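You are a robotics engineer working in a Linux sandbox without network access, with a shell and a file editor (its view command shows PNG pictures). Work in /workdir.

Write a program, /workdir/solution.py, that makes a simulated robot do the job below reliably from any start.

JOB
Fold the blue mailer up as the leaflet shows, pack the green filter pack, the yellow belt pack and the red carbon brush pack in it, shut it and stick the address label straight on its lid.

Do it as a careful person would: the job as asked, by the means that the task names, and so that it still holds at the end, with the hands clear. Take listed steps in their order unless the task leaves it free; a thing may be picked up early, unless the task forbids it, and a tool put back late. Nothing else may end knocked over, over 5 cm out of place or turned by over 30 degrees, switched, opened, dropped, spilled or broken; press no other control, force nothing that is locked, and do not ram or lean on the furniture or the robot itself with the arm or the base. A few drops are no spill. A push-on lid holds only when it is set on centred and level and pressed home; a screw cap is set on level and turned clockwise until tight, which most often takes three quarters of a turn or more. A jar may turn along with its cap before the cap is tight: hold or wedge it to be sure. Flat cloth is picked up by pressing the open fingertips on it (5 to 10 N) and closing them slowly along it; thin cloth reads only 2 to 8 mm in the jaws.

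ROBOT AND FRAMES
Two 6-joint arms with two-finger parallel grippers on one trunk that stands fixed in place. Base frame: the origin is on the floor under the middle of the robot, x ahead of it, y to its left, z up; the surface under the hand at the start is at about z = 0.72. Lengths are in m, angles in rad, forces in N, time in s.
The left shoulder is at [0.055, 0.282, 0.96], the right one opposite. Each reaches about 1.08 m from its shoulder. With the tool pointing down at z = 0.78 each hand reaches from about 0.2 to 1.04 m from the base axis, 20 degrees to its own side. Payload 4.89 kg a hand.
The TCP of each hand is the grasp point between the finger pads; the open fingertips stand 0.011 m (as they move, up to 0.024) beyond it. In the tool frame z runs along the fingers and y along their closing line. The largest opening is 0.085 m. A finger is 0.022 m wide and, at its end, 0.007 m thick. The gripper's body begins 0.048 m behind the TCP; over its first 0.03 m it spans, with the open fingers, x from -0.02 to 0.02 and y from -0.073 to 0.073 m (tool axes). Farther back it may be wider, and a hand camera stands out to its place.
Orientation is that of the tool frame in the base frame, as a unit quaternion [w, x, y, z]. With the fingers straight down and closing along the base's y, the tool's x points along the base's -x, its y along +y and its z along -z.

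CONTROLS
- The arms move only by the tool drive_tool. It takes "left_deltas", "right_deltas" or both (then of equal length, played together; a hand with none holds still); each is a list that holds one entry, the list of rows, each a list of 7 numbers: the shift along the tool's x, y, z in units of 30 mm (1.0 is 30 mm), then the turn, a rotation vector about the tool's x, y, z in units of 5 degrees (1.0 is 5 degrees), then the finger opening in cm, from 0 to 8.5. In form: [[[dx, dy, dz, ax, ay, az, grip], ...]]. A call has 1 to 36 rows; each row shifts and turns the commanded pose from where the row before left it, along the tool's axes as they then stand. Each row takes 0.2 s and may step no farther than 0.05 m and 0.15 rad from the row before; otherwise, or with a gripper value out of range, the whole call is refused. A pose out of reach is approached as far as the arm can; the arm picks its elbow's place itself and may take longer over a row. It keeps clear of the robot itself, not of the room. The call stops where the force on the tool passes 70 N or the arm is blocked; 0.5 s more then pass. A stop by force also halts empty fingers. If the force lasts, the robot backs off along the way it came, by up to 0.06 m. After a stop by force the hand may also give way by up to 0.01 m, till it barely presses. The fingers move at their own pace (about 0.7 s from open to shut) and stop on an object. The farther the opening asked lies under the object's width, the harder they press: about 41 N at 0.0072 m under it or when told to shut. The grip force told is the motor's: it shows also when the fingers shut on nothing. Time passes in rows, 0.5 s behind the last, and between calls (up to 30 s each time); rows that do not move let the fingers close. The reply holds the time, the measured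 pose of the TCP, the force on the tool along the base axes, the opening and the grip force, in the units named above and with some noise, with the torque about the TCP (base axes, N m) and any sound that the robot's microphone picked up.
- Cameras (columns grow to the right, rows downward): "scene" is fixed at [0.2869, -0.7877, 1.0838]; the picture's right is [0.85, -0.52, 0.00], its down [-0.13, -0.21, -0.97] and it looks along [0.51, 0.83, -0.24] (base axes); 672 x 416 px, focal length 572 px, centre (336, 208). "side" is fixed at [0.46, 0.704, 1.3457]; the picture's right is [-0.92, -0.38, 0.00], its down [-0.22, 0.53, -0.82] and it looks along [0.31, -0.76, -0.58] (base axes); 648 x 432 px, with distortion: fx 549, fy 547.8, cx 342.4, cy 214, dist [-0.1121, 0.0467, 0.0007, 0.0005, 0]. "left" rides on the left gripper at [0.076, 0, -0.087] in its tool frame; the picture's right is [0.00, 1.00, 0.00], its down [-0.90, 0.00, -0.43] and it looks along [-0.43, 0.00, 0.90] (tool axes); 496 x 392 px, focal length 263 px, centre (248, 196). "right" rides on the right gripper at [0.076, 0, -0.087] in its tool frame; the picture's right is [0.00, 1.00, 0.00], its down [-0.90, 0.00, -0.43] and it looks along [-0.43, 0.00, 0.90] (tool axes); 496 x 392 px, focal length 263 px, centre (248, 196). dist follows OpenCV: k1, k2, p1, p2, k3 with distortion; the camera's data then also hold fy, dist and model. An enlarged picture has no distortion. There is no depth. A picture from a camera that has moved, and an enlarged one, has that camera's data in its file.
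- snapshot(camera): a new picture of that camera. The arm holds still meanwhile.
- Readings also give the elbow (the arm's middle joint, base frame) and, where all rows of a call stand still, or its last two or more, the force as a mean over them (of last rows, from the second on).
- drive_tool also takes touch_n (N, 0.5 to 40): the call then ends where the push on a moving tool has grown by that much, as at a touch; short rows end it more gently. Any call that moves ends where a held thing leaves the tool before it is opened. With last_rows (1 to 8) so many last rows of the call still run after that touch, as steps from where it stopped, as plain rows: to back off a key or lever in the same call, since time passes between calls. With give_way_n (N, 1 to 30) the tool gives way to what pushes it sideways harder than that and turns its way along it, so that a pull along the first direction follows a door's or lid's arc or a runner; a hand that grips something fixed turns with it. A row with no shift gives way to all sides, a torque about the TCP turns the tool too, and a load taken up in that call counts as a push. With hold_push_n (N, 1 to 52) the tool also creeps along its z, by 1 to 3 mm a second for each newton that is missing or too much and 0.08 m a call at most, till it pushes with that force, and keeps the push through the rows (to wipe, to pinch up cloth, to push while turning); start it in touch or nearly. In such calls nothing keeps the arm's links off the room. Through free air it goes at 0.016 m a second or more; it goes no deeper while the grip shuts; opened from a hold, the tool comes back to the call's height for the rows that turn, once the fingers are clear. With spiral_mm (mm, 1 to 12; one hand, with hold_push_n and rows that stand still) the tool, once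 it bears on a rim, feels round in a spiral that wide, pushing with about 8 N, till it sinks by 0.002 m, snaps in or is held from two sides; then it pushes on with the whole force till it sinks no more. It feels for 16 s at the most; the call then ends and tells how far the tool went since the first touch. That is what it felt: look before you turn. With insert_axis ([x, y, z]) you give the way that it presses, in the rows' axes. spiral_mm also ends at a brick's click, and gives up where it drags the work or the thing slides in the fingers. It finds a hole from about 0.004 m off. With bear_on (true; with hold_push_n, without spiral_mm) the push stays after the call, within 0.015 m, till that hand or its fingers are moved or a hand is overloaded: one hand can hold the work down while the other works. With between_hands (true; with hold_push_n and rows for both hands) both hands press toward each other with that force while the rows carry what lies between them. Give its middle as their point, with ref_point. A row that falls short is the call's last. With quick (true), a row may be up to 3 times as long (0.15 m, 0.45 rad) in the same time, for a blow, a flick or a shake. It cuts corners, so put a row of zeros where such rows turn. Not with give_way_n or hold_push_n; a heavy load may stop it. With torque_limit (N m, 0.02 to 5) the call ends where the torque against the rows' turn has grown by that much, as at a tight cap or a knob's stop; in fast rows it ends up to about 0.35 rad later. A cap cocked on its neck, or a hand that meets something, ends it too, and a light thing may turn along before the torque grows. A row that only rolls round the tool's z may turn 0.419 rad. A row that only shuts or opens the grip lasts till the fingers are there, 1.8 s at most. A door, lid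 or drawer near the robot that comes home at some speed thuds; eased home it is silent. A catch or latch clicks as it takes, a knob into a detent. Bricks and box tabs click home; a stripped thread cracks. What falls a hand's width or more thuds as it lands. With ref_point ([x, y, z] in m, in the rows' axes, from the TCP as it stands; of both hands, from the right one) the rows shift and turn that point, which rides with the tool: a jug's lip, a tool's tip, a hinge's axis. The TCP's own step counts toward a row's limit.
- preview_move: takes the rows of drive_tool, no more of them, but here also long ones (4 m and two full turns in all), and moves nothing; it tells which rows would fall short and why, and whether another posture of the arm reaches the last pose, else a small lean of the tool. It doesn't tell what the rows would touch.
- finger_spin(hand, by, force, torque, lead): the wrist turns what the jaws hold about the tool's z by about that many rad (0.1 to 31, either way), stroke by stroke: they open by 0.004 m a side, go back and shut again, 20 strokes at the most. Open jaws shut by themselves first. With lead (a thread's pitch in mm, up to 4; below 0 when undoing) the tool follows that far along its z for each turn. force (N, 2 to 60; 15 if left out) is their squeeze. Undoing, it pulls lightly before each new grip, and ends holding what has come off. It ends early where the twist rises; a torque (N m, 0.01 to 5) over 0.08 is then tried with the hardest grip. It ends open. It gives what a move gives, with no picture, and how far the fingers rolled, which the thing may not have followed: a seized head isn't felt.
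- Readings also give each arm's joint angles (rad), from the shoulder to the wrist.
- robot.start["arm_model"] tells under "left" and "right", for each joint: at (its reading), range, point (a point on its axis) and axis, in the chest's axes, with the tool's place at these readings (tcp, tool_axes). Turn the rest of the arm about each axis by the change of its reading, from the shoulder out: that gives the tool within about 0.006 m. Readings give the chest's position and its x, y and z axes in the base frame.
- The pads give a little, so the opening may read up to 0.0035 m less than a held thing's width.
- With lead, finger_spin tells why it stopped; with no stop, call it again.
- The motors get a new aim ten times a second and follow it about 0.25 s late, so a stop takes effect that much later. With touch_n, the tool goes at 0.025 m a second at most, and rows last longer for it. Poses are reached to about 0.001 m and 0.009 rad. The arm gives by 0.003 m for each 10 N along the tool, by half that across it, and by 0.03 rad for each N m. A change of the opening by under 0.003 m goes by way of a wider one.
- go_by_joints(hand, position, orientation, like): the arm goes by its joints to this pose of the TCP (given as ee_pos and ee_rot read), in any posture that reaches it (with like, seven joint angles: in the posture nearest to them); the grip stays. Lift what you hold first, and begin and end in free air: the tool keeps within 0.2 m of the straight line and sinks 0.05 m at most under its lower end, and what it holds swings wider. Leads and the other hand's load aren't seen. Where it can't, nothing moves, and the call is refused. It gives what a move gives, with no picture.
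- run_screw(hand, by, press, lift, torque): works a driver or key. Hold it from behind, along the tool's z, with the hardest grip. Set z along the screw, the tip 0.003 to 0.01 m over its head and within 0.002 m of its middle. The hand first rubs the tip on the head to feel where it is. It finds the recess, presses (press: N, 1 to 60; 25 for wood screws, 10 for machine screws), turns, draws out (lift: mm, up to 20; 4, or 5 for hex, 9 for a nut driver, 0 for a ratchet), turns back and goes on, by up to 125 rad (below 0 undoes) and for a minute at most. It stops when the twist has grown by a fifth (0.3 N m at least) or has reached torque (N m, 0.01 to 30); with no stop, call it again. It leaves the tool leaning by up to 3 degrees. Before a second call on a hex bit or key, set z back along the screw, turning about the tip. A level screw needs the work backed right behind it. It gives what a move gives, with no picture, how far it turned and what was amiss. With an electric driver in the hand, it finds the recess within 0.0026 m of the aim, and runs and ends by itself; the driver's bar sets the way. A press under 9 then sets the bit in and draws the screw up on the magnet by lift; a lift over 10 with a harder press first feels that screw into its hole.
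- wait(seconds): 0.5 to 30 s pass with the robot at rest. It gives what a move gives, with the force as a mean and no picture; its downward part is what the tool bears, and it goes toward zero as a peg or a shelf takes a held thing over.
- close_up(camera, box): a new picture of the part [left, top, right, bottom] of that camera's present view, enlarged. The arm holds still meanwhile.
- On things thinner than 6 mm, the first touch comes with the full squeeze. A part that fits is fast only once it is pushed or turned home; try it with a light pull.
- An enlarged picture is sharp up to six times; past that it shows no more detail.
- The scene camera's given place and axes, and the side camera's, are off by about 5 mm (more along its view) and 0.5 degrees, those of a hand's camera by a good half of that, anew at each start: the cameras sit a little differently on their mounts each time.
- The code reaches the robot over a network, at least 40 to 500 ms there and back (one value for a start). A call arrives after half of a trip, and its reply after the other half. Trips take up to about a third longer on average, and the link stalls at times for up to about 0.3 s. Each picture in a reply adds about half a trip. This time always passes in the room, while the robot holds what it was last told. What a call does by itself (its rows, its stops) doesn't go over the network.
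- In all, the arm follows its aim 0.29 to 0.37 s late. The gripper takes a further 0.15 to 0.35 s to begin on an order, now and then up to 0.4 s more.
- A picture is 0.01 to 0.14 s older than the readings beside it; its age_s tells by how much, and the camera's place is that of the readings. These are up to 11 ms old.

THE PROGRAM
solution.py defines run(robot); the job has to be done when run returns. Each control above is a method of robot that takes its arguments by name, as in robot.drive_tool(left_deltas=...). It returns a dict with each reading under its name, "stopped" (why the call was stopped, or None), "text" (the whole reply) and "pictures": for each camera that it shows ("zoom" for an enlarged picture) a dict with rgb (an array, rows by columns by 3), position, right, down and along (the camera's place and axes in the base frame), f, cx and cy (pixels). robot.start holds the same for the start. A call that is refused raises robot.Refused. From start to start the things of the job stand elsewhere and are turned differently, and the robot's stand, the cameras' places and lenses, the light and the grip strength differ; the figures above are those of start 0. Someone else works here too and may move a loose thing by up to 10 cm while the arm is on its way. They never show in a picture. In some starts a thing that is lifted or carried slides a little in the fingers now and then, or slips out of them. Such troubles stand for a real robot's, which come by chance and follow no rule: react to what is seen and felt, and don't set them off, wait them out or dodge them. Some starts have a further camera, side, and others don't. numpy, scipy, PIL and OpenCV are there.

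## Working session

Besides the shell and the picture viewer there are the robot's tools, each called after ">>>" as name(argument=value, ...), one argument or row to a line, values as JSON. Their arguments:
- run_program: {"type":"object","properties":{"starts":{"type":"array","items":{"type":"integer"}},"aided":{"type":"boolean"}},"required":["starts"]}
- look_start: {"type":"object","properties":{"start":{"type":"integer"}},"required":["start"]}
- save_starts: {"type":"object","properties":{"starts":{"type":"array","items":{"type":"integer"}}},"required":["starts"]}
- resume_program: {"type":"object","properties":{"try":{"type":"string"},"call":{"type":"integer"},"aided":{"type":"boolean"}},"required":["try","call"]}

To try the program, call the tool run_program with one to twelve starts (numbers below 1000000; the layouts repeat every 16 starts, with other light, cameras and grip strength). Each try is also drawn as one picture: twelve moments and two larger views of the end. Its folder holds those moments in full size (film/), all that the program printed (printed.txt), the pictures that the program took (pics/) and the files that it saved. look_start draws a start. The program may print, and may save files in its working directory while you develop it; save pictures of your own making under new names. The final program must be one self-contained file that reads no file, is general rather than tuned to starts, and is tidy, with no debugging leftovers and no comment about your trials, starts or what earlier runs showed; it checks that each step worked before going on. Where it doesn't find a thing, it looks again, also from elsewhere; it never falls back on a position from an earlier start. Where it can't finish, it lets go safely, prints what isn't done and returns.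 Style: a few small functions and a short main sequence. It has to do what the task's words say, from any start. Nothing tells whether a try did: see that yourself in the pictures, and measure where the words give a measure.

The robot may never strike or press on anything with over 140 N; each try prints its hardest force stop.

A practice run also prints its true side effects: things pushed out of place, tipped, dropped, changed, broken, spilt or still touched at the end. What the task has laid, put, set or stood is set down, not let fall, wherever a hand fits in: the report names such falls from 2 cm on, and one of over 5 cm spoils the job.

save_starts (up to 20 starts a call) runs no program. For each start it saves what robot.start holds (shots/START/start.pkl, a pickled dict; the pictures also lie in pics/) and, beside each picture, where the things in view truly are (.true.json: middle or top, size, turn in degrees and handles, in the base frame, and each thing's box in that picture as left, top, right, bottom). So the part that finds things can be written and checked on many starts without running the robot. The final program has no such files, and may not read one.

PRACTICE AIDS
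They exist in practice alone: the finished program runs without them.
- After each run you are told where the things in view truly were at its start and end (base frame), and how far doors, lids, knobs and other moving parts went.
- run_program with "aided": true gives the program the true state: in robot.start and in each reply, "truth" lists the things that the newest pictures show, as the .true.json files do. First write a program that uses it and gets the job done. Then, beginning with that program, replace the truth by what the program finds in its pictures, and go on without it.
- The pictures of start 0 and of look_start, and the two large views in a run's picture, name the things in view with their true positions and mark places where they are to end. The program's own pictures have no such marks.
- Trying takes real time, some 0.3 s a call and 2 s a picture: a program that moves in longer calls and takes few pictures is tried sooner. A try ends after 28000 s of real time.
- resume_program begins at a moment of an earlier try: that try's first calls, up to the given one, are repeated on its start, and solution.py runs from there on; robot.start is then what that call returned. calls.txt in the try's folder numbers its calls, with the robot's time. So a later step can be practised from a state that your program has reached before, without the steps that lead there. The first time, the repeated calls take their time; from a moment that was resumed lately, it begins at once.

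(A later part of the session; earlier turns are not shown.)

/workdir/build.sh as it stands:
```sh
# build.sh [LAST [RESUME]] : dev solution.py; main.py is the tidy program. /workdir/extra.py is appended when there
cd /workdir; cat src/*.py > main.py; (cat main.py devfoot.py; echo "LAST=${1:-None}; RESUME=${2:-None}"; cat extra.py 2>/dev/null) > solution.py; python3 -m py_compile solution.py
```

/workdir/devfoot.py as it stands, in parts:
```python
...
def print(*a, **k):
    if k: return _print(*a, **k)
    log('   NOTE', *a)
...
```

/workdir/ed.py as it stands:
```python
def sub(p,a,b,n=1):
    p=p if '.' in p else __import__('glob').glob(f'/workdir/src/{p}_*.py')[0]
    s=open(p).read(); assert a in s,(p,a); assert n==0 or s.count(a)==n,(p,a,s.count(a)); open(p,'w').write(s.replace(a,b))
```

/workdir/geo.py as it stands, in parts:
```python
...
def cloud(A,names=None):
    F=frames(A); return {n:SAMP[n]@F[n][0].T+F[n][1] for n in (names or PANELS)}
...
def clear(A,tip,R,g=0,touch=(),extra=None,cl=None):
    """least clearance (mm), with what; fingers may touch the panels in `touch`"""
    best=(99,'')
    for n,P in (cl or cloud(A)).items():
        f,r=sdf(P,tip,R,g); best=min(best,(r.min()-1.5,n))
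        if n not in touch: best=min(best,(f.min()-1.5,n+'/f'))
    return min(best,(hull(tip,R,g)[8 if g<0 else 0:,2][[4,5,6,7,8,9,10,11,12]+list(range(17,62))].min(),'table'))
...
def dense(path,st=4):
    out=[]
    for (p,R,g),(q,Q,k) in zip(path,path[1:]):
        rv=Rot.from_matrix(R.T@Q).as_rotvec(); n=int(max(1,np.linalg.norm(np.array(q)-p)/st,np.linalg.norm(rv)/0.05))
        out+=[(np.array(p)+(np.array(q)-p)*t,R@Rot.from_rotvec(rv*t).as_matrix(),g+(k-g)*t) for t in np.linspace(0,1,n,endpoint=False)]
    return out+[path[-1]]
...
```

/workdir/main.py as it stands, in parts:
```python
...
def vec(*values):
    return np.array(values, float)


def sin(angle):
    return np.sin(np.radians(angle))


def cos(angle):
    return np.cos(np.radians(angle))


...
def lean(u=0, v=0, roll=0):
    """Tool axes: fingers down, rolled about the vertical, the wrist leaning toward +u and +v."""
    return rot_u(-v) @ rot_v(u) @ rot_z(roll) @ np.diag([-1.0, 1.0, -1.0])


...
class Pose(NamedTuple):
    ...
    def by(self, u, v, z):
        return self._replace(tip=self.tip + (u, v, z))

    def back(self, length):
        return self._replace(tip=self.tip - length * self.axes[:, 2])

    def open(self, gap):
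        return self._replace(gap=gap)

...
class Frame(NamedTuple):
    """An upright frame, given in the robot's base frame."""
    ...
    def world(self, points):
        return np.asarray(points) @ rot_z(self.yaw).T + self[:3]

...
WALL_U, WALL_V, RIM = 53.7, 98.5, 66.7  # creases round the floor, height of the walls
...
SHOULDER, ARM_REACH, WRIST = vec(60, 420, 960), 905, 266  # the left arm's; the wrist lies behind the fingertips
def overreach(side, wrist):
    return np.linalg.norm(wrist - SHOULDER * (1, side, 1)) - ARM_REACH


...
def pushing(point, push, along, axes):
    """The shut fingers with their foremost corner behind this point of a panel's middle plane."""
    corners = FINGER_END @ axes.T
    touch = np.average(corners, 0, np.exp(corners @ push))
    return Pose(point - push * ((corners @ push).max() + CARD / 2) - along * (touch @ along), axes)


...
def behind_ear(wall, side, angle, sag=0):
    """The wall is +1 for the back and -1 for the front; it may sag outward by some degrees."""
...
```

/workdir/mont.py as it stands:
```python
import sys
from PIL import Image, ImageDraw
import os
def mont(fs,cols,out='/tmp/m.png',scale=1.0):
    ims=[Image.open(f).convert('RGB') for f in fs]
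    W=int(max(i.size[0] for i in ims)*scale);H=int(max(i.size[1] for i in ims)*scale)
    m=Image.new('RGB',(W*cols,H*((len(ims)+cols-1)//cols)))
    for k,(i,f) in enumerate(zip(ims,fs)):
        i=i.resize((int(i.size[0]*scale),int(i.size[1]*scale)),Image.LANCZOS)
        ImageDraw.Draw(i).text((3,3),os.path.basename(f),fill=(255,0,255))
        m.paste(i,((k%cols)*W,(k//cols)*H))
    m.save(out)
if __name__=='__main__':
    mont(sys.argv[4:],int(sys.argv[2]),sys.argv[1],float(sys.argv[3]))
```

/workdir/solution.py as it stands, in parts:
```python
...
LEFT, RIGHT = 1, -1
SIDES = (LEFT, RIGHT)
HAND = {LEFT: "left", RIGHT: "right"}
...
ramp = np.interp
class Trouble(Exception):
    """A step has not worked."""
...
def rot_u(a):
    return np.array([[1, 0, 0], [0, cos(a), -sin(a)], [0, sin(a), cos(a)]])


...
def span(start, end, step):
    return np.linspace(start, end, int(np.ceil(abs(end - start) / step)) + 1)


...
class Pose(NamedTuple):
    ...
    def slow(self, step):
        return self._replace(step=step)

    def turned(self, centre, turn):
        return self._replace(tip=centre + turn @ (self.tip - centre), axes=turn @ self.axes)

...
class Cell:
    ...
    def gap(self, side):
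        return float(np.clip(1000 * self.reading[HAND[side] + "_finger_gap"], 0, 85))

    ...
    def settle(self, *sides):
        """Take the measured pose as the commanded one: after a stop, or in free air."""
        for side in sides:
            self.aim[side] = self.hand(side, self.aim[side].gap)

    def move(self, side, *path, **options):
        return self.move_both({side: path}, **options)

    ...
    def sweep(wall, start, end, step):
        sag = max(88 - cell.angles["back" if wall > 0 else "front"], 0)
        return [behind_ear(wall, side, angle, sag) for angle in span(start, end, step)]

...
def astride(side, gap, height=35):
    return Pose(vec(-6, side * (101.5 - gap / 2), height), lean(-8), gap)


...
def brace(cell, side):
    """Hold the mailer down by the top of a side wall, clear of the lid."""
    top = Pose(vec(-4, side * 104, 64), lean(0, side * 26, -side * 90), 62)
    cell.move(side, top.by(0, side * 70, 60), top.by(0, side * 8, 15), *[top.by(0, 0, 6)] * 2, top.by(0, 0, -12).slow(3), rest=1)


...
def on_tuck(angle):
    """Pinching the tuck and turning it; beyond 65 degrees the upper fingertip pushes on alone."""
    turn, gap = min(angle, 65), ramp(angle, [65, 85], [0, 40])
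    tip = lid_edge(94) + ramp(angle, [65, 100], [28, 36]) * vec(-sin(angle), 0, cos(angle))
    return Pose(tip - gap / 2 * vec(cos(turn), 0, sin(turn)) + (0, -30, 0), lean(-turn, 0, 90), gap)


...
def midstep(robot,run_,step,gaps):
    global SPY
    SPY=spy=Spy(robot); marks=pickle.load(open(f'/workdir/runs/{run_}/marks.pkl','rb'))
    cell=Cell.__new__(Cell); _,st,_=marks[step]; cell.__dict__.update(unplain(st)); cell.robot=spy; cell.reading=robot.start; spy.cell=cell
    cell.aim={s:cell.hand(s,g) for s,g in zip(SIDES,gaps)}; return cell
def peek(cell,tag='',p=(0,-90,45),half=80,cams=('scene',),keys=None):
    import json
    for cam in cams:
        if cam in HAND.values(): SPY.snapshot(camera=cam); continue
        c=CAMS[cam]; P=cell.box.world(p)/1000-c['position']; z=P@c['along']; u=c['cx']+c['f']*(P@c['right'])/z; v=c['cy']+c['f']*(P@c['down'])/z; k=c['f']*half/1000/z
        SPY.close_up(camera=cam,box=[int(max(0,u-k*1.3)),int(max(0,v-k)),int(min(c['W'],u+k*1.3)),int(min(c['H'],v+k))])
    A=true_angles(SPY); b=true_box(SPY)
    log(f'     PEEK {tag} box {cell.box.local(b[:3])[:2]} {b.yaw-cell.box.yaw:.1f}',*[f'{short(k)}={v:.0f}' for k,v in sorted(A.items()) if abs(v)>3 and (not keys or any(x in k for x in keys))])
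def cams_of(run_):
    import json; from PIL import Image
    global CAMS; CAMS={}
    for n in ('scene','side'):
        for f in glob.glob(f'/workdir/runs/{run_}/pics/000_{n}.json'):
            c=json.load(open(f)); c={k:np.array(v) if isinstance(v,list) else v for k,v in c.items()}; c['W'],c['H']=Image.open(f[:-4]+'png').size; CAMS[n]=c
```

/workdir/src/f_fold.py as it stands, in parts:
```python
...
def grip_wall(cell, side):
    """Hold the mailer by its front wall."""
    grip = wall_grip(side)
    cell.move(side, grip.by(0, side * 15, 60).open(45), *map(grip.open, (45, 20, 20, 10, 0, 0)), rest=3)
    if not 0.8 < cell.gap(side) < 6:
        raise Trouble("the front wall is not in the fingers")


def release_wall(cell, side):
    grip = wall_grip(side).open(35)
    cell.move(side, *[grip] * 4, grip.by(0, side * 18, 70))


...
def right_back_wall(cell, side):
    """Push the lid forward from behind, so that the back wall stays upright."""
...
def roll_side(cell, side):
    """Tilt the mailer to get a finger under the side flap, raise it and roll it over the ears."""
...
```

```bash
cd /workdir && cat > t_ear2.py <<'E'
import geo, itertools
exec(open('main.py').read())
side=-1
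CL={(b,e):geo.cloud({'back':b,'front':87,'Rbe':e,'Rfe':-22,'Lbe':87,'Lfe':87},['back','lid','Rbe','Rwing','Rfe','Rout','Rin']) for b in (88,80,72) for e in (-14,)}
def ev(start,k,lv,lu,r,out):
    res=[];W=[]
    for (b,e),cl in CL.items():
        ax=lean(lu,side*lv); a=start
        along, push = vec(-sin(a), side * cos(a), 0), vec(-cos(a), -side * sin(a), 0)
        p=pushing(vec(WALL_U, side * 95.7, 0) + r * along, push, along, ax); p=p.by(k*(88-b),0,19-p.tip[2])
        path=[p.by(-20,side*(out+15),40),p.by(0,side*out,3),p]
        D=geo.dense([(p.tip,p.axes,0) for p in path],6)
        res.append(min(geo.clear({},p,R,g,cl=cl) for p,R,g in D))
    box=Frame(618,-115,720,38)
    return res,max(overreach(side,box.world(p.back(WRIST).tip)) for p in path)
out=[]
for P in itertools.product((-30,-38,-46),(.6,.9),(50,54,58),(-10,-3,3,10),(42,),(25,35)):
    r,o=ev(*P); out.append((min(x[0] for x in r),P,r,o))
best=-99
for s,P,r,o in sorted(out,key=lambda x:x[3]):
    if s>best: best=s; print(P,f'over {o:.0f}',' '.join(f'{a:.0f}{b}' for a,b in r))
box=Frame(618.2,-115.5,720,38.4); p=behind_ear(1,-1,-48,15); print([round(overreach(-1,box.world(q.back(WRIST).tip))) for q in (p.by(-20,-60,50),p.by(0,-35,3),p,Pose(vec(82.4,-168.4,76.1),p.axes))])
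E
python3 t_ear2.py
```

```text
(-30, 0.6, 50, -10, 42, 25) over -90 -5Rwing -6Rwing -6Rwing
(-30, 0.6, 54, -10, 42, 25) over -82 0Rwing 1Rbe/f 0Rbe/f
(-30, 0.6, 58, -10, 42, 25) over -75 2Rbe 1Rbe/f 1Rbe/f
(-30, 0.9, 58, -10, 42, 25) over -71 2Rbe 3Rbe 4Rbe
(-38, 0.6, 58, -3, 42, 25) over -46 2Rbe 2Rbe 2Rbe/f
(-30, 0.9, 58, -3, 42, 25) over -44 3Rbe/f 3Rbe/f 4Rbe/f
(-30, 0.6, 58, -3, 42, 35) over -42 3Rbe 4Rbe 4Rbe/f
(-30, 0.6, 58, 3, 42, 35) over -20 5Rbe 5Rbe 6Rbe/f
(-46, 0.6, 50, 10, 42, 35) over -6 8Rbe/f 7Rbe/f 5Rwing
(-38, 0.9, 50, 10, 42, 35) over -3 8Rbe/f 9Rbe/f 5Rwing
(-46, 0.9, 50, 10, 42, 35) over -2 8Rbe/f 9Rbe/f 9Rwing
(-46, 0.9, 54, 10, 42, 35) over 5 8Rbe/f 9Rbe/f 10Rwing
[0, 6, -11, -6]
```

```bash
cd /workdir && cat > /tmp/e2.py <<'E'
from ed import sub
sub('f','''        axes = lean(ramp(angle, stages, [10, -3, -13, -20, -20, -25, -30, -33]),
                    side * ramp(angle, stages, [54, 50, 50, 45, 45, 35, 26, 24]))
        radius, height = ramp(angle, [-45, -15, 25], [42, 37, 39]), 19''','''        axes = lean(ramp(angle, stages, [1, -5, -13, -20, -20, -25, -30, -33]),
                    side * ramp(angle, stages, [56, 51, 50, 45, 45, 35, 26, 24]))
        radius, height = ramp(angle, [-35, -15, 25], [43, 38, 39]), 19''')
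sub('f','sweep(1, -48, 170, 9)','sweep(1, -38, 170, 9)')
sub('f','inward[0].by(-20, side * 60, 50), inward[0].by(0, side * 35, 3)','inward[0].by(-20, side * 48, 45), inward[0].by(0, side * 34, 3)')
sub('c','''            stop = self.reading["stopped"] or ""
''','''            stop = self.reading["stopped"] or "".join(re.findall(r"out of reach.*", self.reading["text"]))
''')
sub('c','''                if "left the tool" not in stop:
                    self.settle(*SIDES)
                    raise Trouble(stop)
                done -= 1
''','''                if "left the tool" in stop:
                    done -= 1
                elif "out of reach" not in stop:
                    self.settle(*SIDES)
                    raise Trouble(stop)
''')
sub('d','(expected, *range(-20, 111, 10))','(expected, *range(-20, expected, 10))')
E
python3 /tmp/e2.py; cat >> t_ear2.py <<'E'
for b in (88,80,72):
    cl=CL[b,-14]; inward=[behind_ear(1,side,a,88-b) for a in span(-38,-28,9)]
    path=[inward[0].by(-20,side*48,45),inward[0].by(0,side*34,3),inward[0]]
    print(b,min(geo.clear({},p,R,g,cl=cl) for p,R,g in geo.dense([(p.tip,p.axes,0) for p in path],6)),[round(overreach(-1,box.world(q.back(WRIST).tip))) for q in path])
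    A={'back':b,'front':87,'Rbe':-14,'Rfe':-22,'Lbe':87,'Lfe':87}
    geo.sim([(p.tip,p.axes,0) for p in [behind_ear(1,side,a,88-b) for a in span(-38,60,9)]],A,['Rbe'],['Rbe'],every=3)
E
sed -i 's/^for P in itertools.product.*/for P in []:/' t_ear2.py; ./build.sh; python3 t_ear2.py
cat > exp.py <<'E'
def run(robot):
    R='059_start3'; cell=midstep(robot,R,7,(0,50)); cams_of(R); side=RIGHT
    P=lambda t:peek(cell,t,cams=('right',),keys=('right','back'))
    def roll(g,a,z=35,gap=None):
        p=astride(side,g,z); p=p.turned(p.tip,rot_u(-side*a)); return p if gap is None else p.open(gap)
    pinch = [astride(side, gap) for gap in (45, 40, 35, 30, 25, 21, 18, 15, 12) for _ in range(2)]
    cell.move(side, astride(side, 50).slow(7), *pinch, rest=1); P('12')
    cell.move(side, astride(side, 11).open(0), rest=5); P('shut')
    for a in (3,6,9,5,0): cell.move(side,roll(11,a,gap=0),rest=3); P(a)
    cell.move(side, astride(side, 10, 20).open(0).slow(3), rest=3); P('seat')
E
cat exp.py >> solution.py
```

```text
[-27, -21, -39, -35]
88 (np.float64(5.289658559241129), 'Rbe') [-46, -35, -53]
-14~13:5Rbe -7:5Rbe 5:10Rout/f 25:10Rout/f 50:9Rout/f 
  => worst 3.2 Rbe end {'Rbe': 59.5} envelope 252
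80 (np.float64(6.810073162326331), 'Rbe') [-40, -29, -47]
-14~14:7Rbe -7:6Rbe 7:11Rout/f 30:10Rout/f 54:9Rout/f 
  => worst 4.6 Rbe end {'Rbe': 61.5} envelope 252
72 (np.float64(1.2048650518652688), 'Rwing') [-34, -23, -40]
-14~16:1Rwing -12:5Rwing 5:9Rwing 18:10Rout/f 32:10Rout/f 56:9Rout/f 
  => worst 1.2 Rwing end {'Rbe': 62.5} envelope 252
```

>>> resume_program(
  try="059_start3",
  call=97,
  aided=true,
)

```text
start 3: the program ran to its end; ended at 275 s after 17 calls; force stops 0; side effects: spares mailer front is still touched; spares mailer right side is still touched; spares mailer right inner is still touched; picture: runs/060_start3/film.png
truly, at the start (base frame, m): blue mailer middle [0.711, 0.025, 0.721], turned -114.0 degrees; green filter pack middle [0.737, 0.313, 0.729], turned 150.0 degrees; blue mailer inside top [0.715, 0.023, 0.723], turned -114.0 degrees; yellow belt pack middle [1.025, 0.352, 0.728], turned 100.0 degrees; red carbon brush pack middle [0.957, 0.2, 0.729], turned -137.0 degrees; address label middle [0.909, -0.281, 0.795], turned -94.0 degrees; blue mailer right inner wall middle [0.631, -0.157, 0.721], turned to 0.0 degrees (shut 90.0, open 0.0); blue mailer right wall top middle [0.645, -0.126, 0.721], turned to 0.0 degrees (shut 90.0, open 0.0); blue mailer right outer wall middle [0.659, -0.094, 0.721], turned to -0.0 degrees (shut 90.0, open 0.0); blue mailer right front ear middle [0.587, -0.05, 0.721], turned to -0.0 degrees (shut 90.0, open 0.0); blue mailer right back ear middle [0.74, -0.117, 0.721], turned to 0.0 degrees (shut 90.0, open 0.0); blue mailer front wall middle [0.634, 0.059, 0.721], turned to 0.0 degrees (shut 90.0, open 0.0); blue mailer right lid wing middle [0.821, -0.144,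 0.721], turned to 0.0 degrees (shut 90.0, open 0.0); blue mailer back wall middle [0.789, -0.009, 0.721], turned to -0.0 degrees (shut 90.0, open 0.0); blue mailer left front ear middle [0.682, 0.167, 0.721], turned to -0.0 degrees (shut 90.0, open 0.0); blue mailer lid middle [0.866, -0.043, 0.721], turned to -0.0 degrees (shut 90.0, open 0.0)
truly, at the end (base frame, m): blue mailer middle [0.649, 0.0, 0.722], turned -93.0 degrees; green filter pack middle [0.737, 0.313, 0.729], turned 150.0 degrees; blue mailer inside top [0.653, 0.0, 0.723], turned -93.0 degrees; yellow belt pack middle [1.025, 0.352, 0.728], turned 100.0 degrees; red carbon brush pack middle [0.957, 0.2, 0.729], turned -137.0 degrees; address label middle [0.909, -0.281, 0.795], turned -94.0 degrees; blue mailer right wall top middle [0.645, -0.095, 0.785], turned to 79.9 degrees (shut 90.0, open 0.0); blue mailer right inner wall middle [0.645, -0.092, 0.755], turned to 100.4 degrees (shut 90.0, open 0.0); blue mailer right outer wall middle [0.644, -0.098, 0.753], turned to 90.0 degrees (shut 90.0, open 0.0); blue mailer right front ear middle [0.615, -0.094, 0.752], turned to 89.5 degrees (shut 90.0, open 0.0); blue mailer right back ear middle [0.678, -0.097, 0.754], turned to 89.5 degrees (shut 90.0, open 0.0); blue mailer left front ear middle [0.624, 0.095, 0.752], turned to 92.7 degrees (shut 90.0, open 0.0); blue mailer front wall middle [0.596, 0.003, 0.753], turned to 89.8 degrees (shut 90.0, open 0.0); blue mailer right lid wing middle [0.709, -0.114, 0.836], turned to 0.8 degrees (shut 90.0, open 0.0); blue mailer left back ear middle [0.688, 0.094, 0.755], turned to 87.8 degrees (shut 90.0, open 0.0); blue mailer left outer wall middle [0.656, 0.13, 0.723], turned to 0.6 degrees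 (shut 90.0, open 0.0)
truly, parts that move: blue mailer right inner wall turns from 90 (shut) to 0 (open) degrees: 0 at the start, 0 to 112.5 on the way, 100.4 at the end; blue mailer right wall top turns from 90 (shut) to 0 (open) degrees: 0 at the start, -0.3 to 89 on the way, 79.9 at the end; blue mailer right outer wall turns from 90 (shut) to 0 (open) degrees: -0 at the start, -0 to 90 on the way, 90 at the end; blue mailer right front ear turns from 90 (shut) to 0 (open) degrees: -0 at the start, -43.5 to 161.7 on the way, 89.5 at the end; blue mailer right back ear turns from 90 (shut) to 0 (open) degrees: 0 at the start, -32.8 to 161.7 on the way, 89.5 at the end; blue mailer front wall turns from 90 (shut) to 0 (open) degrees: 0 at the start, 0 to 151 on the way, 89.8 at the end; blue mailer right lid wing turns from 90 (shut) to 0 (open) degrees: 0 at the start, 0 to 1.1 on the way, 0.8 at the end; blue mailer back wall turns from 90 (shut) to 0 (open) degrees: -0 at the start, -0 to 149.4 on the way, 82.9 at the end
```

```bash
cd /workdir && cut -c1-170 runs/060*/log.txt
```

```text
#1 t=258 <module>>run:1311 R[ -6.  -88.   34.5] F[ 0.1 -1.5 -0.6] g23.7 stopped in row 15 (right hand): the held thing left the tool; the commanded pose is now the measur
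#2 t=261 <module>>run:1311 R[ -5.7 -93.4  36.4] F[-0.2  3.5  0.4] g16.5
     PEEK 12 box [-1.1 -1.2] -0.2 B=84 LBE=88 RBE=89 RFE=89 RI=86 RO=89 RT=82
#4 t=263 <module>>run:1312 R[ -5.6 -93.7  36.5] F[-0.1  2.8  2.2] g14.8
     PEEK shut box [-1.1 -1.2] -0.2 B=84 LBE=88 RBE=89 RFE=89 RI=93 RO=89 RT=77
#6 t=266 <module>>run:1313 R[ -5.7 -95.   37.1] F[0.4 1.6 2.2] g10.4
     PEEK 3 box [-1.1 -0.2] -0.2 B=84 LBE=88 RBE=90 RFE=90 RI=109 RO=90 RT=70
#8 t=267 <module>>run:1313 R[ -5.6 -95.   37.3] F[-2.   3.8  2. ] g11.1
     PEEK 6 box [-0.1 -0.1] -0.2 B=84 LBE=88 RBE=90 RFE=90 RI=111 RO=90 RT=67
#10 t=269 <module>>run:1313 R[ -5.6 -94.7  37.5] F[0.9 6.3 5.9] g12.4
     PEEK 9 box [-0.1 -0.1] -0.2 B=84 LBE=88 RBE=90 RFE=90 RI=112 RO=90 RT=62
#12 t=270 <module>>run:1313 R[ -5.7 -95.4  37.1] F[0.2 2.9 4.2] g10.4
     PEEK 5 box [-0.1 -0.1] -0.2 B=84 LBE=88 RBE=90 RFE=90 RI=111 RO=90 RT=68
#14 t=272 <module>>run:1313 R[ -6.  -95.2  36.9] F[-0.6  1.1  3.3] g9.3
     PEEK 0 box [-1.1 -0.2] -0.2 B=84 LBE=88 RBE=90 RFE=90 RI=108 RO=90 RT=72
#16 t=275 <module>>run:1314 R[ -5.7 -95.3  35.9] F[-8.3 -0.3 33.4] g9.5 heard: click, click
     PEEK seat box [-1.1 -0.2] -0.2 B=84 LBE=88 RBE=90 RFE=90 RI=100 RO=90 RT=80
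```

```bash
cd /workdir
grep -n "def right_back_wall" -A10 src/f_fold.py; grep -n "def lock_side" -A22 src/f_fold.py; grep -n "out of reach" src/c_motion.py; ls runs | tail -3; grep -n "roll_side:8\|right_back_wall" runs/059_start14/log.txt | head -3
```

```text
143:def right_back_wall(cell, side):
144-    """Push the lid forward from behind, so that the back wall stays upright."""
145-    def at(u, v, z, step=45):
146-        return Pose(vec(u, side * v, z), lean(-10, side * 10), 0, step)
147-
148-    cell.move(side, at(0, 190, 245), at(140, 170, 245), at(140, 60, 245), at(140, 60, 200), at(51, 60, 208, 12),
149-              at(51, 60, 208), at(88, 60, 208, 12), at(88, 60, 250), at(0, 190, 250))
150-
151-
152-def under_side(side, angle):
153-    axes = lean(ramp(angle, [20, 75], [-45, -8]), side * ramp(angle, [15, 50, 100], [0, 15, 5]))
188:def lock_side(cell, side):
189-    """Fold a side wall over the ears, pinch it flat and press its tabs home."""
190-    outer, top, inner = (cell.angles.get(HAND[side] + part, 0) for part in (" outer", " top", " inner"))
191-    grip_wall(cell, -side)
192-    if cell.angles["back"] < 85:
193-        right_back_wall(cell, side)
194-    (regain_side if outer > 30 and top + inner > 80 else roll_side)(cell, side)
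195-    pinch = [astride(side, gap) for gap in (45, 40, 35, 30, 25, 21, 18, 15, 12) for _ in range(2)]
196-    cell.move(side, astride(side, 50).slow(7), *pinch, rest=1)
197-    cell.move(side, astride(side, 11).open(0), rest=5)
198-    if cell.gap(side) > 12:
199-        raise Trouble("the side wall does not fold flat")
200-    cell.move(side, astride(side, 10, 20).open(0).slow(3), rest=3)
201-    above = Pose(vec(-6, side * 93.5, 80), lean(-8))
202-    cell.move(side, *[astride(side, gap, 30) for gap in (14, 14, 14, 20, 25)], astride(side, 25, 80), *[above] * 3)
203-    cell.move(side, above.by(0, 0, -6), above.by(0, 0, -24).slow(3), rest=2)
204-    cell.move(side, above, above.by(-10, side * 40, 55))
205-    release_wall(cell, -side)
76:            stop = self.reading["stopped"] or "".join(re.findall(r"out of reach.*", self.reading["text"]))
86:                elif "out of reach" not in stop:
059_start14
059_start3
060_start3
89:#91 t=270 lock_side>right_back_wall:825 R[   1.7 -188.8  248.9] F[-0.7  0.   0.8] g0.0
90:#92 t=272 lock_side>roll_side:850 R[ -91.9 -207.6   94.1] F[ 0.9  0.8 -0.4] g0.0
92:#94 t=277 lock_side>roll_side:852 R[ -37.7 -208.8   14.8] F[ 0.4  0.8 -0.1] g0.0
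```

```bash
cd /workdir && cat > /tmp/e3.py <<'E'
from ed import sub
s=open('src/f_fold.py').read()
s=s[:s.index('def lock_side(')]+'''def pinch_side(cell, side):
    """Pinch the double wall flat. Rocking the hand outward lifts the tabs over the floor."""
    closing = [astride(side, gap) for gap in (45, 40, 35, 30, 25, 21, 18, 15, 12) for _ in range(2)]
    shut = astride(side, 11).open(0)
    cell.move(side, astride(side, 50).slow(7), *closing, rest=1)
    for most in (6, 10, 10):
        rocking = [shut.turned(shut.tip, rot_u(-side * most * share)) for share in (0.3, 0.6, 1, 1, 1, 0.6, 0.3, 0)]
        cell.move(side, *[shut] * 3, *rocking, rest=2)
        if cell.gap(side) < 11:
            cell.move(side, shut.by(0, 0, -13).slow(3), rest=2)
            cell.move(side, *[astride(side, gap, 32) for gap in (14, 14, 14, 20, 25)], astride(side, 25, 80))
            return
    raise Trouble("the side wall does not fold flat")


def seat_side(cell, side):
    above = Pose(vec(-6, side * 94.5, 80), lean(-8))
    cell.move(side, *[above] * 4, above.by(0, 0, -6), above.by(0, 0, -25).slow(3), rest=2)
    cell.move(side, above, above.by(-10, side * 40, 55))


def lock_side(cell, side):
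    """Fold a side wall over the ears and press its tabs home."""
    outer, top, inner = (cell.angles.get(HAND[side] + part, 0) for part in (" outer", " top", " inner"))
    grip_wall(cell, -side)
    if cell.angles["back"] < 86:
        right_back_wall(cell, side)
    (regain_side if outer > 30 and top + inner > 80 else roll_side)(cell, side)
    pinch_side(cell, side)
    seat_side(cell, side)
    release_wall(cell, -side)
'''
open('src/f_fold.py','w').write(s)
E
python3 /tmp/e3.py; ./build.sh; grep "STEP 7" runs/059_start3/log.txt
cat > exp.py <<'E'
def run(robot):
    R='059_start3'; cell=midstep(robot,R,7,(85,85)); cams_of(R); side=RIGHT
    P=lambda t:peek(cell,t,cams=('scene',),p=(30,0,100),half=130)
    def at(u, v, z, step=45): return Pose(vec(u, side * v, z), lean(-10, side * 10), 0, step)
    grip_wall(cell,LEFT)
    cell.move(side, at(0, 190, 245), at(140, 170, 245), at(140, 60, 245), at(140, 60, 200), at(100,60,203))
    for u in (51,36,20,5):
        cell.move(side,at(u,60,208-(51-u)*.15,10),rest=2); P(f'in {u}')
        cell.move(side,at(95,60,208,10),rest=1); P('out')
    cell.move(side,at(95, 60, 250), at(0, 190, 250))
    roll_side(cell,side); pinch_side(cell,side); P('pinched'); seat_side(cell,side); P('seated'); release_wall(cell,-side); P('free')
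E
cat exp.py >> solution.py
```

```text
STEP 7 lock the right wall (call 90)
```

>>> resume_program(
  try="059_start3",
  call=90,
  aided=true,
)

```text
start 3: the program ran to its end; ended at 294 s after 34 calls; force stops 0; side effects: none; picture: runs/061_start3/film.png
truly, at the start (base frame, m): blue mailer middle [0.711, 0.025, 0.721], turned -114.0 degrees; green filter pack middle [0.737, 0.313, 0.729], turned 150.0 degrees; blue mailer inside top [0.715, 0.023, 0.723], turned -114.0 degrees; yellow belt pack middle [1.025, 0.352, 0.728], turned 100.0 degrees; red carbon brush pack middle [0.957, 0.2, 0.729], turned -137.0 degrees; address label middle [0.909, -0.281, 0.795], turned -94.0 degrees; blue mailer right inner wall middle [0.631, -0.157, 0.721], turned to 0.0 degrees (shut 90.0, open 0.0); blue mailer right wall top middle [0.645, -0.126, 0.721], turned to 0.0 degrees (shut 90.0, open 0.0); blue mailer right outer wall middle [0.659, -0.094, 0.721], turned to -0.0 degrees (shut 90.0, open 0.0); blue mailer right front ear middle [0.587, -0.05, 0.721], turned to -0.0 degrees (shut 90.0, open 0.0); blue mailer right back ear middle [0.74, -0.117, 0.721], turned to 0.0 degrees (shut 90.0, open 0.0); blue mailer front wall middle [0.634, 0.059, 0.721], turned to 0.0 degrees (shut 90.0, open 0.0); blue mailer right lid wing middle [0.821, -0.144, 0.721], turned to 0.0 degrees (shut 90.0, open 0.0); blue mailer back wall middle [0.789, -0.009, 0.721], turned to -0.0 degrees (shut 90.0, open 0.0); blue mailer left front ear middle [0.682, 0.167, 0.721], turned to -0.0 degrees (shut 90.0, open 0.0); blue mailer lid middle [0.866, -0.043, 0.721], turned to -0.0 degrees (shut 90.0, open 0.0)
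truly, at the end (base frame, m): blue mailer middle [0.649, -0.001, 0.721], turned -93.0 degrees; green filter pack middle [0.737, 0.313, 0.729], turned 150.0 degrees; blue mailer inside top [0.653, -0.001, 0.723], turned -93.0 degrees; yellow belt pack middle [1.025, 0.352, 0.728], turned 100.0 degrees; red carbon brush pack middle [0.957, 0.2, 0.729], turned -137.0 degrees; address label middle [0.909, -0.281, 0.795], turned -94.0 degrees; blue mailer right lid wing middle [0.707, -0.114, 0.836], turned to 0.7 degrees (shut 90.0, open 0.0); blue mailer left front ear middle [0.624, 0.095, 0.751], turned to 92.7 degrees (shut 90.0, open 0.0); blue mailer right wall top middle [0.644, -0.096, 0.785], turned to 87.6 degrees (shut 90.0, open 0.0); blue mailer front wall middle [0.596, 0.002, 0.753], turned to 90.2 degrees (shut 90.0, open 0.0); blue mailer left lid wing middle [0.719, 0.106, 0.836], turned to 0.0 degrees (shut 90.0, open 0.0); blue mailer left back ear middle [0.687, 0.093, 0.754], turned to 87.8 degrees (shut 90.0, open 0.0); blue mailer right outer wall middle [0.644, -0.099, 0.753], turned to 89.5 degrees (shut 90.0, open 0.0); blue mailer right inner wall middle [0.644, -0.092, 0.754], turned to 91.8 degrees (shut 90.0, open 0.0); blue mailer lid middle [0.713, -0.004, 0.836], turned to 1.9 degrees (shut 90.0, open 0.0); blue mailer right back ear middle [0.677, -0.097, 0.754], turned to 89.4 degrees (shut 90.0, open 0.0)
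truly, parts that move: blue mailer right inner wall turns from 90 (shut) to 0 (open) degrees: 0 at the start, 0 to 109.8 on the way, 91.8 at the end; blue mailer right wall top turns from 90 (shut) to 0 (open) degrees: 0 at the start, -0.3 to 87.8 on the way, 87.6 at the end; blue mailer right outer wall turns from 90 (shut) to 0 (open) degrees: -0 at the start, -0 to 90.3 on the way, 89.5 at the end; blue mailer right front ear turns from 90 (shut) to 0 (open) degrees: -0 at the start, -43.5 to 161.7 on the way, 89.5 at the end; blue mailer right back ear turns from 90 (shut) to 0 (open) degrees: 0 at the start, -32.8 to 161.7 on the way, 89.4 at the end; blue mailer front wall turns from 90 (shut) to 0 (open) degrees: 0 at the start, 0 to 151 on the way, 90.2 at the end; blue mailer right lid wing turns from 90 (shut) to 0 (open) degrees: 0 at the start, 0 to 1.1 on the way, 0.7 at the end; blue mailer back wall turns from 90 (shut) to 0 (open) degrees: -0 at the start, -0 to 149.4 on the way, 83.6 at the end
```

```bash
cd /workdir && cut -c1-170 runs/061*/log.txt
```

```text
#1 t=231 run>grip_wall:722 L[-54.5  49.5  33.2] F[ 0.4 -0.2 -0.3] g2.9
#2 t=234 <module>>run:1323 R[ 99.7 -60.7 203.1] F[-1.1 -1.6 -0.1] g0.1
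#3 t=236 <module>>run:1325 R[ 51.7 -59.5 208.8] F[ 0.6  0.5 -0.3] g0.1
     PEEK in 51 box [-1.1 -1.2] -0.5 B=93 F=90 LBE=88 LFE=93
#5 t=238 <module>>run:1326 R[ 94.9 -59.7 209.7] F[ 0.5 -0.3 -0.1] g0.1
     PEEK out box [-1.1 -1.2] -0.5 B=86 F=90 LBE=88 LFE=93
#7 t=240 <module>>run:1325 R[ 36.3 -60.3 206.9] F[0.2 0.6 0.2] g0.1
     PEEK in 36 box [-1.1 -1.2] -0.5 B=93 F=92 LBE=88 LFE=93 L=4
#9 t=243 <module>>run:1326 R[ 94.9 -59.7 208.8] F[-0.4 -0.7  0.2] g0.1
     PEEK out box [-1.1 -1.2] -0.5 B=86 F=90 LBE=88 LFE=93
#11 t=245 <module>>run:1325 R[ 20.1 -60.  204.5] F[0.6 0.  0.3] g0.1
     PEEK in 20 box [-1.1 -1.2] -0.5 B=93 F=93 LBE=88 LFE=93 L=10
#13 t=248 <module>>run:1326 R[ 94.8 -59.8 209. ] F[ 0.2 -0.3  0. ] g0.1
     PEEK out box [-1.1 -1.2] -0.2 B=86 F=90 LBE=88 LFE=93
#15 t=251 <module>>run:1325 R[  5.5 -59.6 202.3] F[2.1 0.5 0.6] g0.1
     PEEK in 5 box [-1.1 -1.2] -1.0 B=93 F=93 LBE=88 LFE=93 L=15
#17 t=254 <module>>run:1326 R[ 95.3 -59.8 209.4] F[ 0.  -0.3 -0.5] g0.1
     PEEK out box [-1.1 -1.2] -0.2 B=86 F=90 LBE=88 LFE=93
#19 t=256 <module>>run:1327 R[   0.4 -190.1  251.9] F[-0.4  0.2  0.3] g0.1
#20 t=258 run>roll_side:851 R[ -93.1 -210.4   95.9] F[-0.7 -0.6 -0.4] g0.1
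#21 t=260 roll_side>tilt:735 L[-53.8  56.6  40.2] F[ 0.5 -0.3 -0.1] g2.8
#22 t=262 run>roll_side:853 R[ -37.9 -211.    15.9] F[1.  0.  0.8] g0.1
#23 t=264 roll_side>tilt:735 L[-53.9  49.7  32.9] F[ 1.3 -0.1  2.9] g3.3
#24 t=272 run>roll_side:855 R[ -5.7 -77.5  68.3] F[-0.1  0.2  1.2] g50.6
#25 t=278 run>pinch_side:870 R[ -5.3 -94.1  37.1] F[0.5 3.2 0.7] g16.1
#26 t=282 run>pinch_side:873 R[ -5.7 -96.3  37.6] F[0.5 3.1 2. ] g9.2
#27 t=284 run>pinch_side:875 R[ -5.6 -96.1  37.3] F[-6.6 -2.2 31.4] g9.2
#28 t=286 run>pinch_side:876 R[ -6.  -88.9  81.8] F[-0.5 -0.2 -1.5] g24.9
     PEEK pinched box [-1.1 -1.2] -0.2 B=84 F=90 LBE=88 LFE=93 RBE=90 RFE=90 RI=106 RO=90 RT=73
#30 t=290 run>seat_side:883 R[ -5.5 -93.6  67.3] F[-3.6  0.3 24. ] g0.0 heard: click, click
#31 t=291 run>seat_side:884 R[ -15.4 -135.3  136.7] F[-0.1 -0.1 -0.1] g0.0
     PEEK seated box [-1.1 -1.2] -0.2 B=84 F=90 LBE=88 LFE=93 RI=92 RO=90 RT=88
#33 t=294 run>release_wall:729 L[-54.5  67.2 101.7] F[ 1.  -0.5  0.6] g34.7
     PEEK free box [-1.1 -1.2] -0.2 B=84 F=90 LBE=88 LFE=93 RFE=90 RI=92 RO=90 RT=88
```

```bash
cd /workdir && cat > /tmp/e4.py <<'E'
from ed import sub
sub('f','''    cell.move(side, *[above] * 4, above.by(0, 0, -6), above.by(0, 0, -25).slow(3), rest=2)
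''','''    cell.move(side, above, rest=3)
    cell.settle(side)
    cell.move(side, above.by(0, 0, -6), above.by(0, 0, -25).slow(3), rest=2)
''')
sub('f','''    seat_side(cell, side)
    release_wall(cell, -side)
''','''    seat_side(cell, side)
    release_wall(cell, -side)
    if cell.angles.get(HAND[-side] + " outer", 0) > 75:
        seat_side(cell, -side)
''')
E
python3 /tmp/e4.py; ./build.sh; grep "STEP 12" runs/059_start14/log.txt
cat > exp.py <<'E'
def run(robot):
    R='059_start14'; cell=midstep(robot,R,12,(85,85)); cams_of(R)
    P=lambda t:peek(cell,t,cams=('scene',),p=(30,0,140),half=100,keys=('lid','tuck','wing','back'))
    brace(cell, LEFT)
    grip, end = on_tuck(0), on_tuck(125)
    cell.move(RIGHT, Pose(vec(-20, -170, 260), grip.axes, 60), grip.by(6, 0, 60).open(60), grip.by(6, 0, 0).open(60),
              *map(grip.open, (40, 25, 15, 8, 0, 0)), rest=2); P(0)
    cell.move(RIGHT, *map(on_tuck, span(0, 65, 6)), rest=1); P(65)
    for a,b in ((65,77),(77,89),(89,101),(101,113),(113,125)):
        cell.move(RIGHT, *map(on_tuck, span(a, b, 4)), rest=1); P(b)
    cell.move(RIGHT, end.by(-15, 0, 25).slow(8), end.by(-60, 0, 45).slow(10), end.by(-70, 0, 90)); P('off')
E
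cat exp.py >> solution.py
```

```text
STEP 12 fold the tuck (call 187)
```

>>> resume_program(
  try="059_start14",
  call=187,
  aided=true,
)

```text
start 14: the program ran to its end; ended at 556 s after 17 calls; force stops 0; side effects: spares mailer left side is still touched; spares mailer left roll is still touched; picture: runs/062_start14/film.png
truly, at the start (base frame, m): blue mailer middle [0.732, 0.098, 0.721], turned -74.0 degrees; green filter pack middle [0.871, 0.426, 0.729], turned 87.0 degrees; blue mailer inside top [0.736, 0.099, 0.723], turned -74.0 degrees; yellow belt pack middle [0.669, 0.439, 0.728], turned -99.0 degrees; red carbon brush pack middle [0.819, 0.322, 0.729], turned 169.0 degrees; address label middle [0.771, -0.206, 0.795], turned -113.0 degrees; blue mailer right front ear middle [0.683, -0.038, 0.721], turned to -0.0 degrees (shut 90.0, open 0.0); blue mailer front wall middle [0.65, 0.076, 0.721], turned to 0.0 degrees (shut 90.0, open 0.0); blue mailer right outer wall middle [0.767, -0.027, 0.721], turned to -0.0 degrees (shut 90.0, open 0.0); blue mailer right wall top middle [0.776, -0.06, 0.721], turned to 0.0 degrees (shut 90.0, open 0.0); blue mailer right inner wall middle [0.786, -0.093, 0.721], turned to 0.0 degrees (shut 90.0, open 0.0); blue mailer left inner wall middle [0.678, 0.29, 0.721], turned to 0.0 degrees (shut 90.0, open 0.0); label feeder middle [0.815, -0.225, 0.757], turned -113.0 degrees; blue mailer left wall top middle [0.688, 0.257, 0.721], turned to 0.0 degrees (shut 90.0, open 0.0); blue mailer left front ear middle [0.62, 0.19, 0.721], turned to -0.0 degrees (shut 90.0, open 0.0); blue mailer left outer wall middle [0.697, 0.224, 0.721], turned to -0.0 degrees (shut 90.0, open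 0.0)
truly, at the end (base frame, m): blue mailer middle [0.648, 0.159, 0.721], turned -97.0 degrees; green filter pack middle [0.654, 0.163, 0.732], turned -7.0 degrees; blue mailer inside top [0.652, 0.159, 0.723], turned -97.0 degrees; yellow belt pack middle [0.644, 0.1, 0.731], turned 172.0 degrees; red carbon brush pack middle [0.658, 0.221, 0.732], turned 174.0 degrees; address label middle [0.771, -0.206, 0.795], turned -113.0 degrees; blue mailer left wall top middle [0.659, 0.254, 0.784], turned to 90.2 degrees (shut 90.0, open 0.0); blue mailer left outer wall middle [0.659, 0.257, 0.753], turned to 89.6 degrees (shut 90.0, open 0.0); blue mailer left inner wall middle [0.659, 0.25, 0.753], turned to 89.1 degrees (shut 90.0, open 0.0); blue mailer left lid wing middle [0.681, 0.243, 0.831], turned to 91.1 degrees (shut 90.0, open 0.0); blue mailer left front ear middle [0.629, 0.257, 0.752], turned to 89.5 degrees (shut 90.0, open 0.0); blue mailer left back ear middle [0.69, 0.25, 0.752], turned to 89.5 degrees (shut 90.0, open 0.0); blue mailer tuck flap middle [0.665, 0.158, 0.906], turned to 33.8 degrees (shut 90.0, open 0.0); blue mailer lid middle [0.694, 0.154, 0.835], turned to 12.9 degrees (shut 90.0, open 0.0); blue mailer front wall middle [0.595, 0.166, 0.753], turned to 90.1 degrees (shut 90.0, open 0.0); blue mailer back wall middle [0.703, 0.153, 0.753], turned to 88.0 degrees (shut 90.0, open 0.0)
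truly, parts that move: blue mailer right front ear turns from 90 (shut) to 0 (open) degrees: -0 at the start, -38.4 to 165.9 on the way, 89.5 at the end; blue mailer front wall turns from 90 (shut) to 0 (open) degrees: 0 at the start, 0 to 149.6 on the way, 90.1 at the end; blue mailer right outer wall turns from 90 (shut) to 0 (open) degrees: -0 at the start, -0 to 90.4 on the way, 89.6 at the end; blue mailer right wall top turns from 90 (shut) to 0 (open) degrees: 0 at the start, -0.4 to 92.8 on the way, 89 at the end; blue mailer right inner wall turns from 90 (shut) to 0 (open) degrees: 0 at the start, 0 to 110.3 on the way, 90.3 at the end; blue mailer left inner wall turns from 90 (shut) to 0 (open) degrees: 0 at the start, 0 to 110.7 on the way, 89.1 at the end; blue mailer left wall top turns from 90 (shut) to 0 (open) degrees: 0 at the start, 0 to 91.1 on the way, 90.2 at the end; blue mailer left front ear turns from 90 (shut) to 0 (open) degrees: -0 at the start, -38.4 to 159 on the way, 89.5 at the end
```

```bash
cd /workdir && cut -c1-170 runs/062*/log.txt | sed 's/<module>>run:[0-9]* L[^R]*//'; ls runs/062*/pics | head -30
```

```text
#1 t=527 run>brace:1005 L[ -2.9 106.   62. ] F[-2.3  0.5 23.6] g64.1
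#2 t=534 R[ 59.7 -29.4 197. ] F[-1.5 -0.1  0.6] g2.7
     PEEK 0 box [0.3 0.3] -0.2 B=91 LBE=90 LWg=91 L=-5 RWg=94 T=3
#4 t=538 R[ 34.5 -29.5 181.8] F[-2.7  1.8 -0.9] g3.2
     PEEK 65 box [0.3 0.3] 0.6 B=88 LBE=90 LWg=91 RWg=94 T=66
#6 t=540 R[ 26.6 -30.4 165.9] F[ 0.1 -1.1  3.1] g24.5
     PEEK 77 box [0.3 0.3] 0.6 B=88 LBE=90 LWg=91 L=10 RWg=94 T=52
#8 t=543 R[ 18.6 -30.6 154.8] F[-0.7 -0.3  5.2] g41.3
     PEEK 89 box [0.3 0.3] 0.6 B=89 LBE=90 LWg=91 L=11 RWg=94 T=55
#10 t=546 R[ 16.2 -29.9 149.3] F[-1.6  0.5  9. ] g41.7
     PEEK 101 box [0.3 0.3] 0.1 B=89 LBE=90 LWg=91 L=16 RWg=94 T=51
#12 t=548 R[ 17.  -29.3 143.8] F[-3.  -0.1 14.2] g42.1
     PEEK 113 box [ 0.4 -0.7] 0.1 B=89 LBE=90 LWg=91 L=20 RWg=94 T=51
#14 t=551 R[ 21.3 -29.4 134.4] F[-2.9  0.8  9.2] g41.0
     PEEK 125 box [ 0.4 -0.7] 0.1 B=84 LBE=89 LWg=91 L=32 RWg=94 T=46
#16 t=555 R[-46.4 -29.9 221.8] F[-0.6 -0.1  0. ] g40.4
     PEEK off box [ 0.4 -0.7] 0.1 B=88 LBE=90 LWg=91 L=13 T=34
229_right.json
229_right.png
232_zoom.json
232_zoom.png
234_zoom.json
234_zoom.png
236_zoom.json
236_zoom.png
238_zoom.json
238_zoom.png
240_zoom.json
240_zoom.png
243_zoom.json
243_zoom.png
245_zoom.json
245_zoom.png
247_zoom.json
247_zoom.png
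```

```bash
cd /workdir && python3 mont.py /tmp/m.png 4 0.5 runs/062*/pics/*_zoom.png; python3 -c "
from PIL import Image; print(Image.open('/tmp/m.png').size)"; grep -n "def tuck" -B1 -A14 steps.py | cut -c1-240; grep -n "def on_tuck\|def tuck_pose\|def pinch_tuck" -A8 paths.py | cut -c1-200
```

```text
(1344, 416)
92-    go(d,h,[E(a) for a in span(top,65,14)]+[off(E(65),-40,sv*50,40)]); d.look(p=(40,0,110),half=0.13,**SC)
93:def tuck(d,sv=-1):
94-    h=HAND[sv]; w=tuck_pose(0); L=dict(p=(30,0,150),half=0.14,**SC)
95-    go(d,h,[(V(-20,sv*170,260),w[1],60),off(w,6,0,60,g=60),off(w,6,0,0,g=60)]+[off(w,0,0,0,g=g) for g in(40,25,15,8,0,0)],pad=2,tag='tuck grip'); d.look(**L)
96-    go(d,h,[tuck_pose(T) for T in span(0,65,6)],pad=1,tag='turn'); d.look(**L)
97-    go(d,h,[tuck_pose(T) for T in span(65,125,4)],pad=6,tag='push'); d.look(**L)
98-    w=tuck_pose(125); go(d,h,[(*off(w,-15,0,25),0.008),(*off(w,-60,0,45),0.01),off(w,-70,0,90)]); d.look(**L)
99-def lid(d,sv=-1):
100-    h=HAND[sv]; o=HAND[-sv]; L=dict(p=(0,0,90),half=0.13,**SC)
101-    w=brace_pose(-sv)
102-    s=lid_pose(60,50); first=(corner(98)+V(-32,sv*-15,-12),lean(10,0,-sv*90),85)
103-    go(d,h,[off(first,0,0,90),first]+[(corner(E)+V(-32,sv*-15,-12),first[1],85) for E in span(98,68,5)]+[s],pad=1,tag='lid 60'); d.look(**L)
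104-    P=lambda t:lid_pose(I(t,[0,.4,.8,1],[60,45,35,26]),I(t,[0,.8,1],[50,118,116]))
105-    go(d,h,[P(t) for t in span(0,.6,.05)],pad=1,tag='tuck'); d.look(**L)
106-    go(d,h,[P(t) for t in span(.6,1,.04)],pad=1,tag='tuck in'); d.look(**L)
107-    go(d,h,[shut_pose(E) for E in span(26,8,1.5)],pad=2,tag='lower'); d.look(**L)
35:def tuck_pose(T,sv=-1,E=94):
36-    """pinch on the tuck, turned by T from upright; beyond 65 the upper fingertip pushes on"""
37-    lam=min(T,65); R=lean(-lam,0,-sv*90); g=I(T,[65,85],[0,40]); c=corner(E)+V(0,sv*30,0)
38-    return (c+I(T,[65,100],[28,36])*V(-S(T),0,C(T))+V(C(lam),0,-S(lam))*0-V(-C(lam),0,-S(lam))*(-g/2),R,g)
39-def lid_pose(E,T,sv=-1,sa=33,sb=36):
40-    """fingertips on lid and tuck either side of their corner"""
41-    c=corner(E)+V(0,sv*-15,0); A=c+sa*V(C(E),0,-S(E))+1.5*V(S(E),0,C(E)); t=T-E
42-    B=c+sb*V(-C(t),0,-S(t))+1.5*V(-S(t),0,C(t)); d=A-B
43-    return ((A+B)/2,lean(-np.degrees(np.arctan2(d[2],d[0])),0,-sv*90),np.linalg.norm(d))
```

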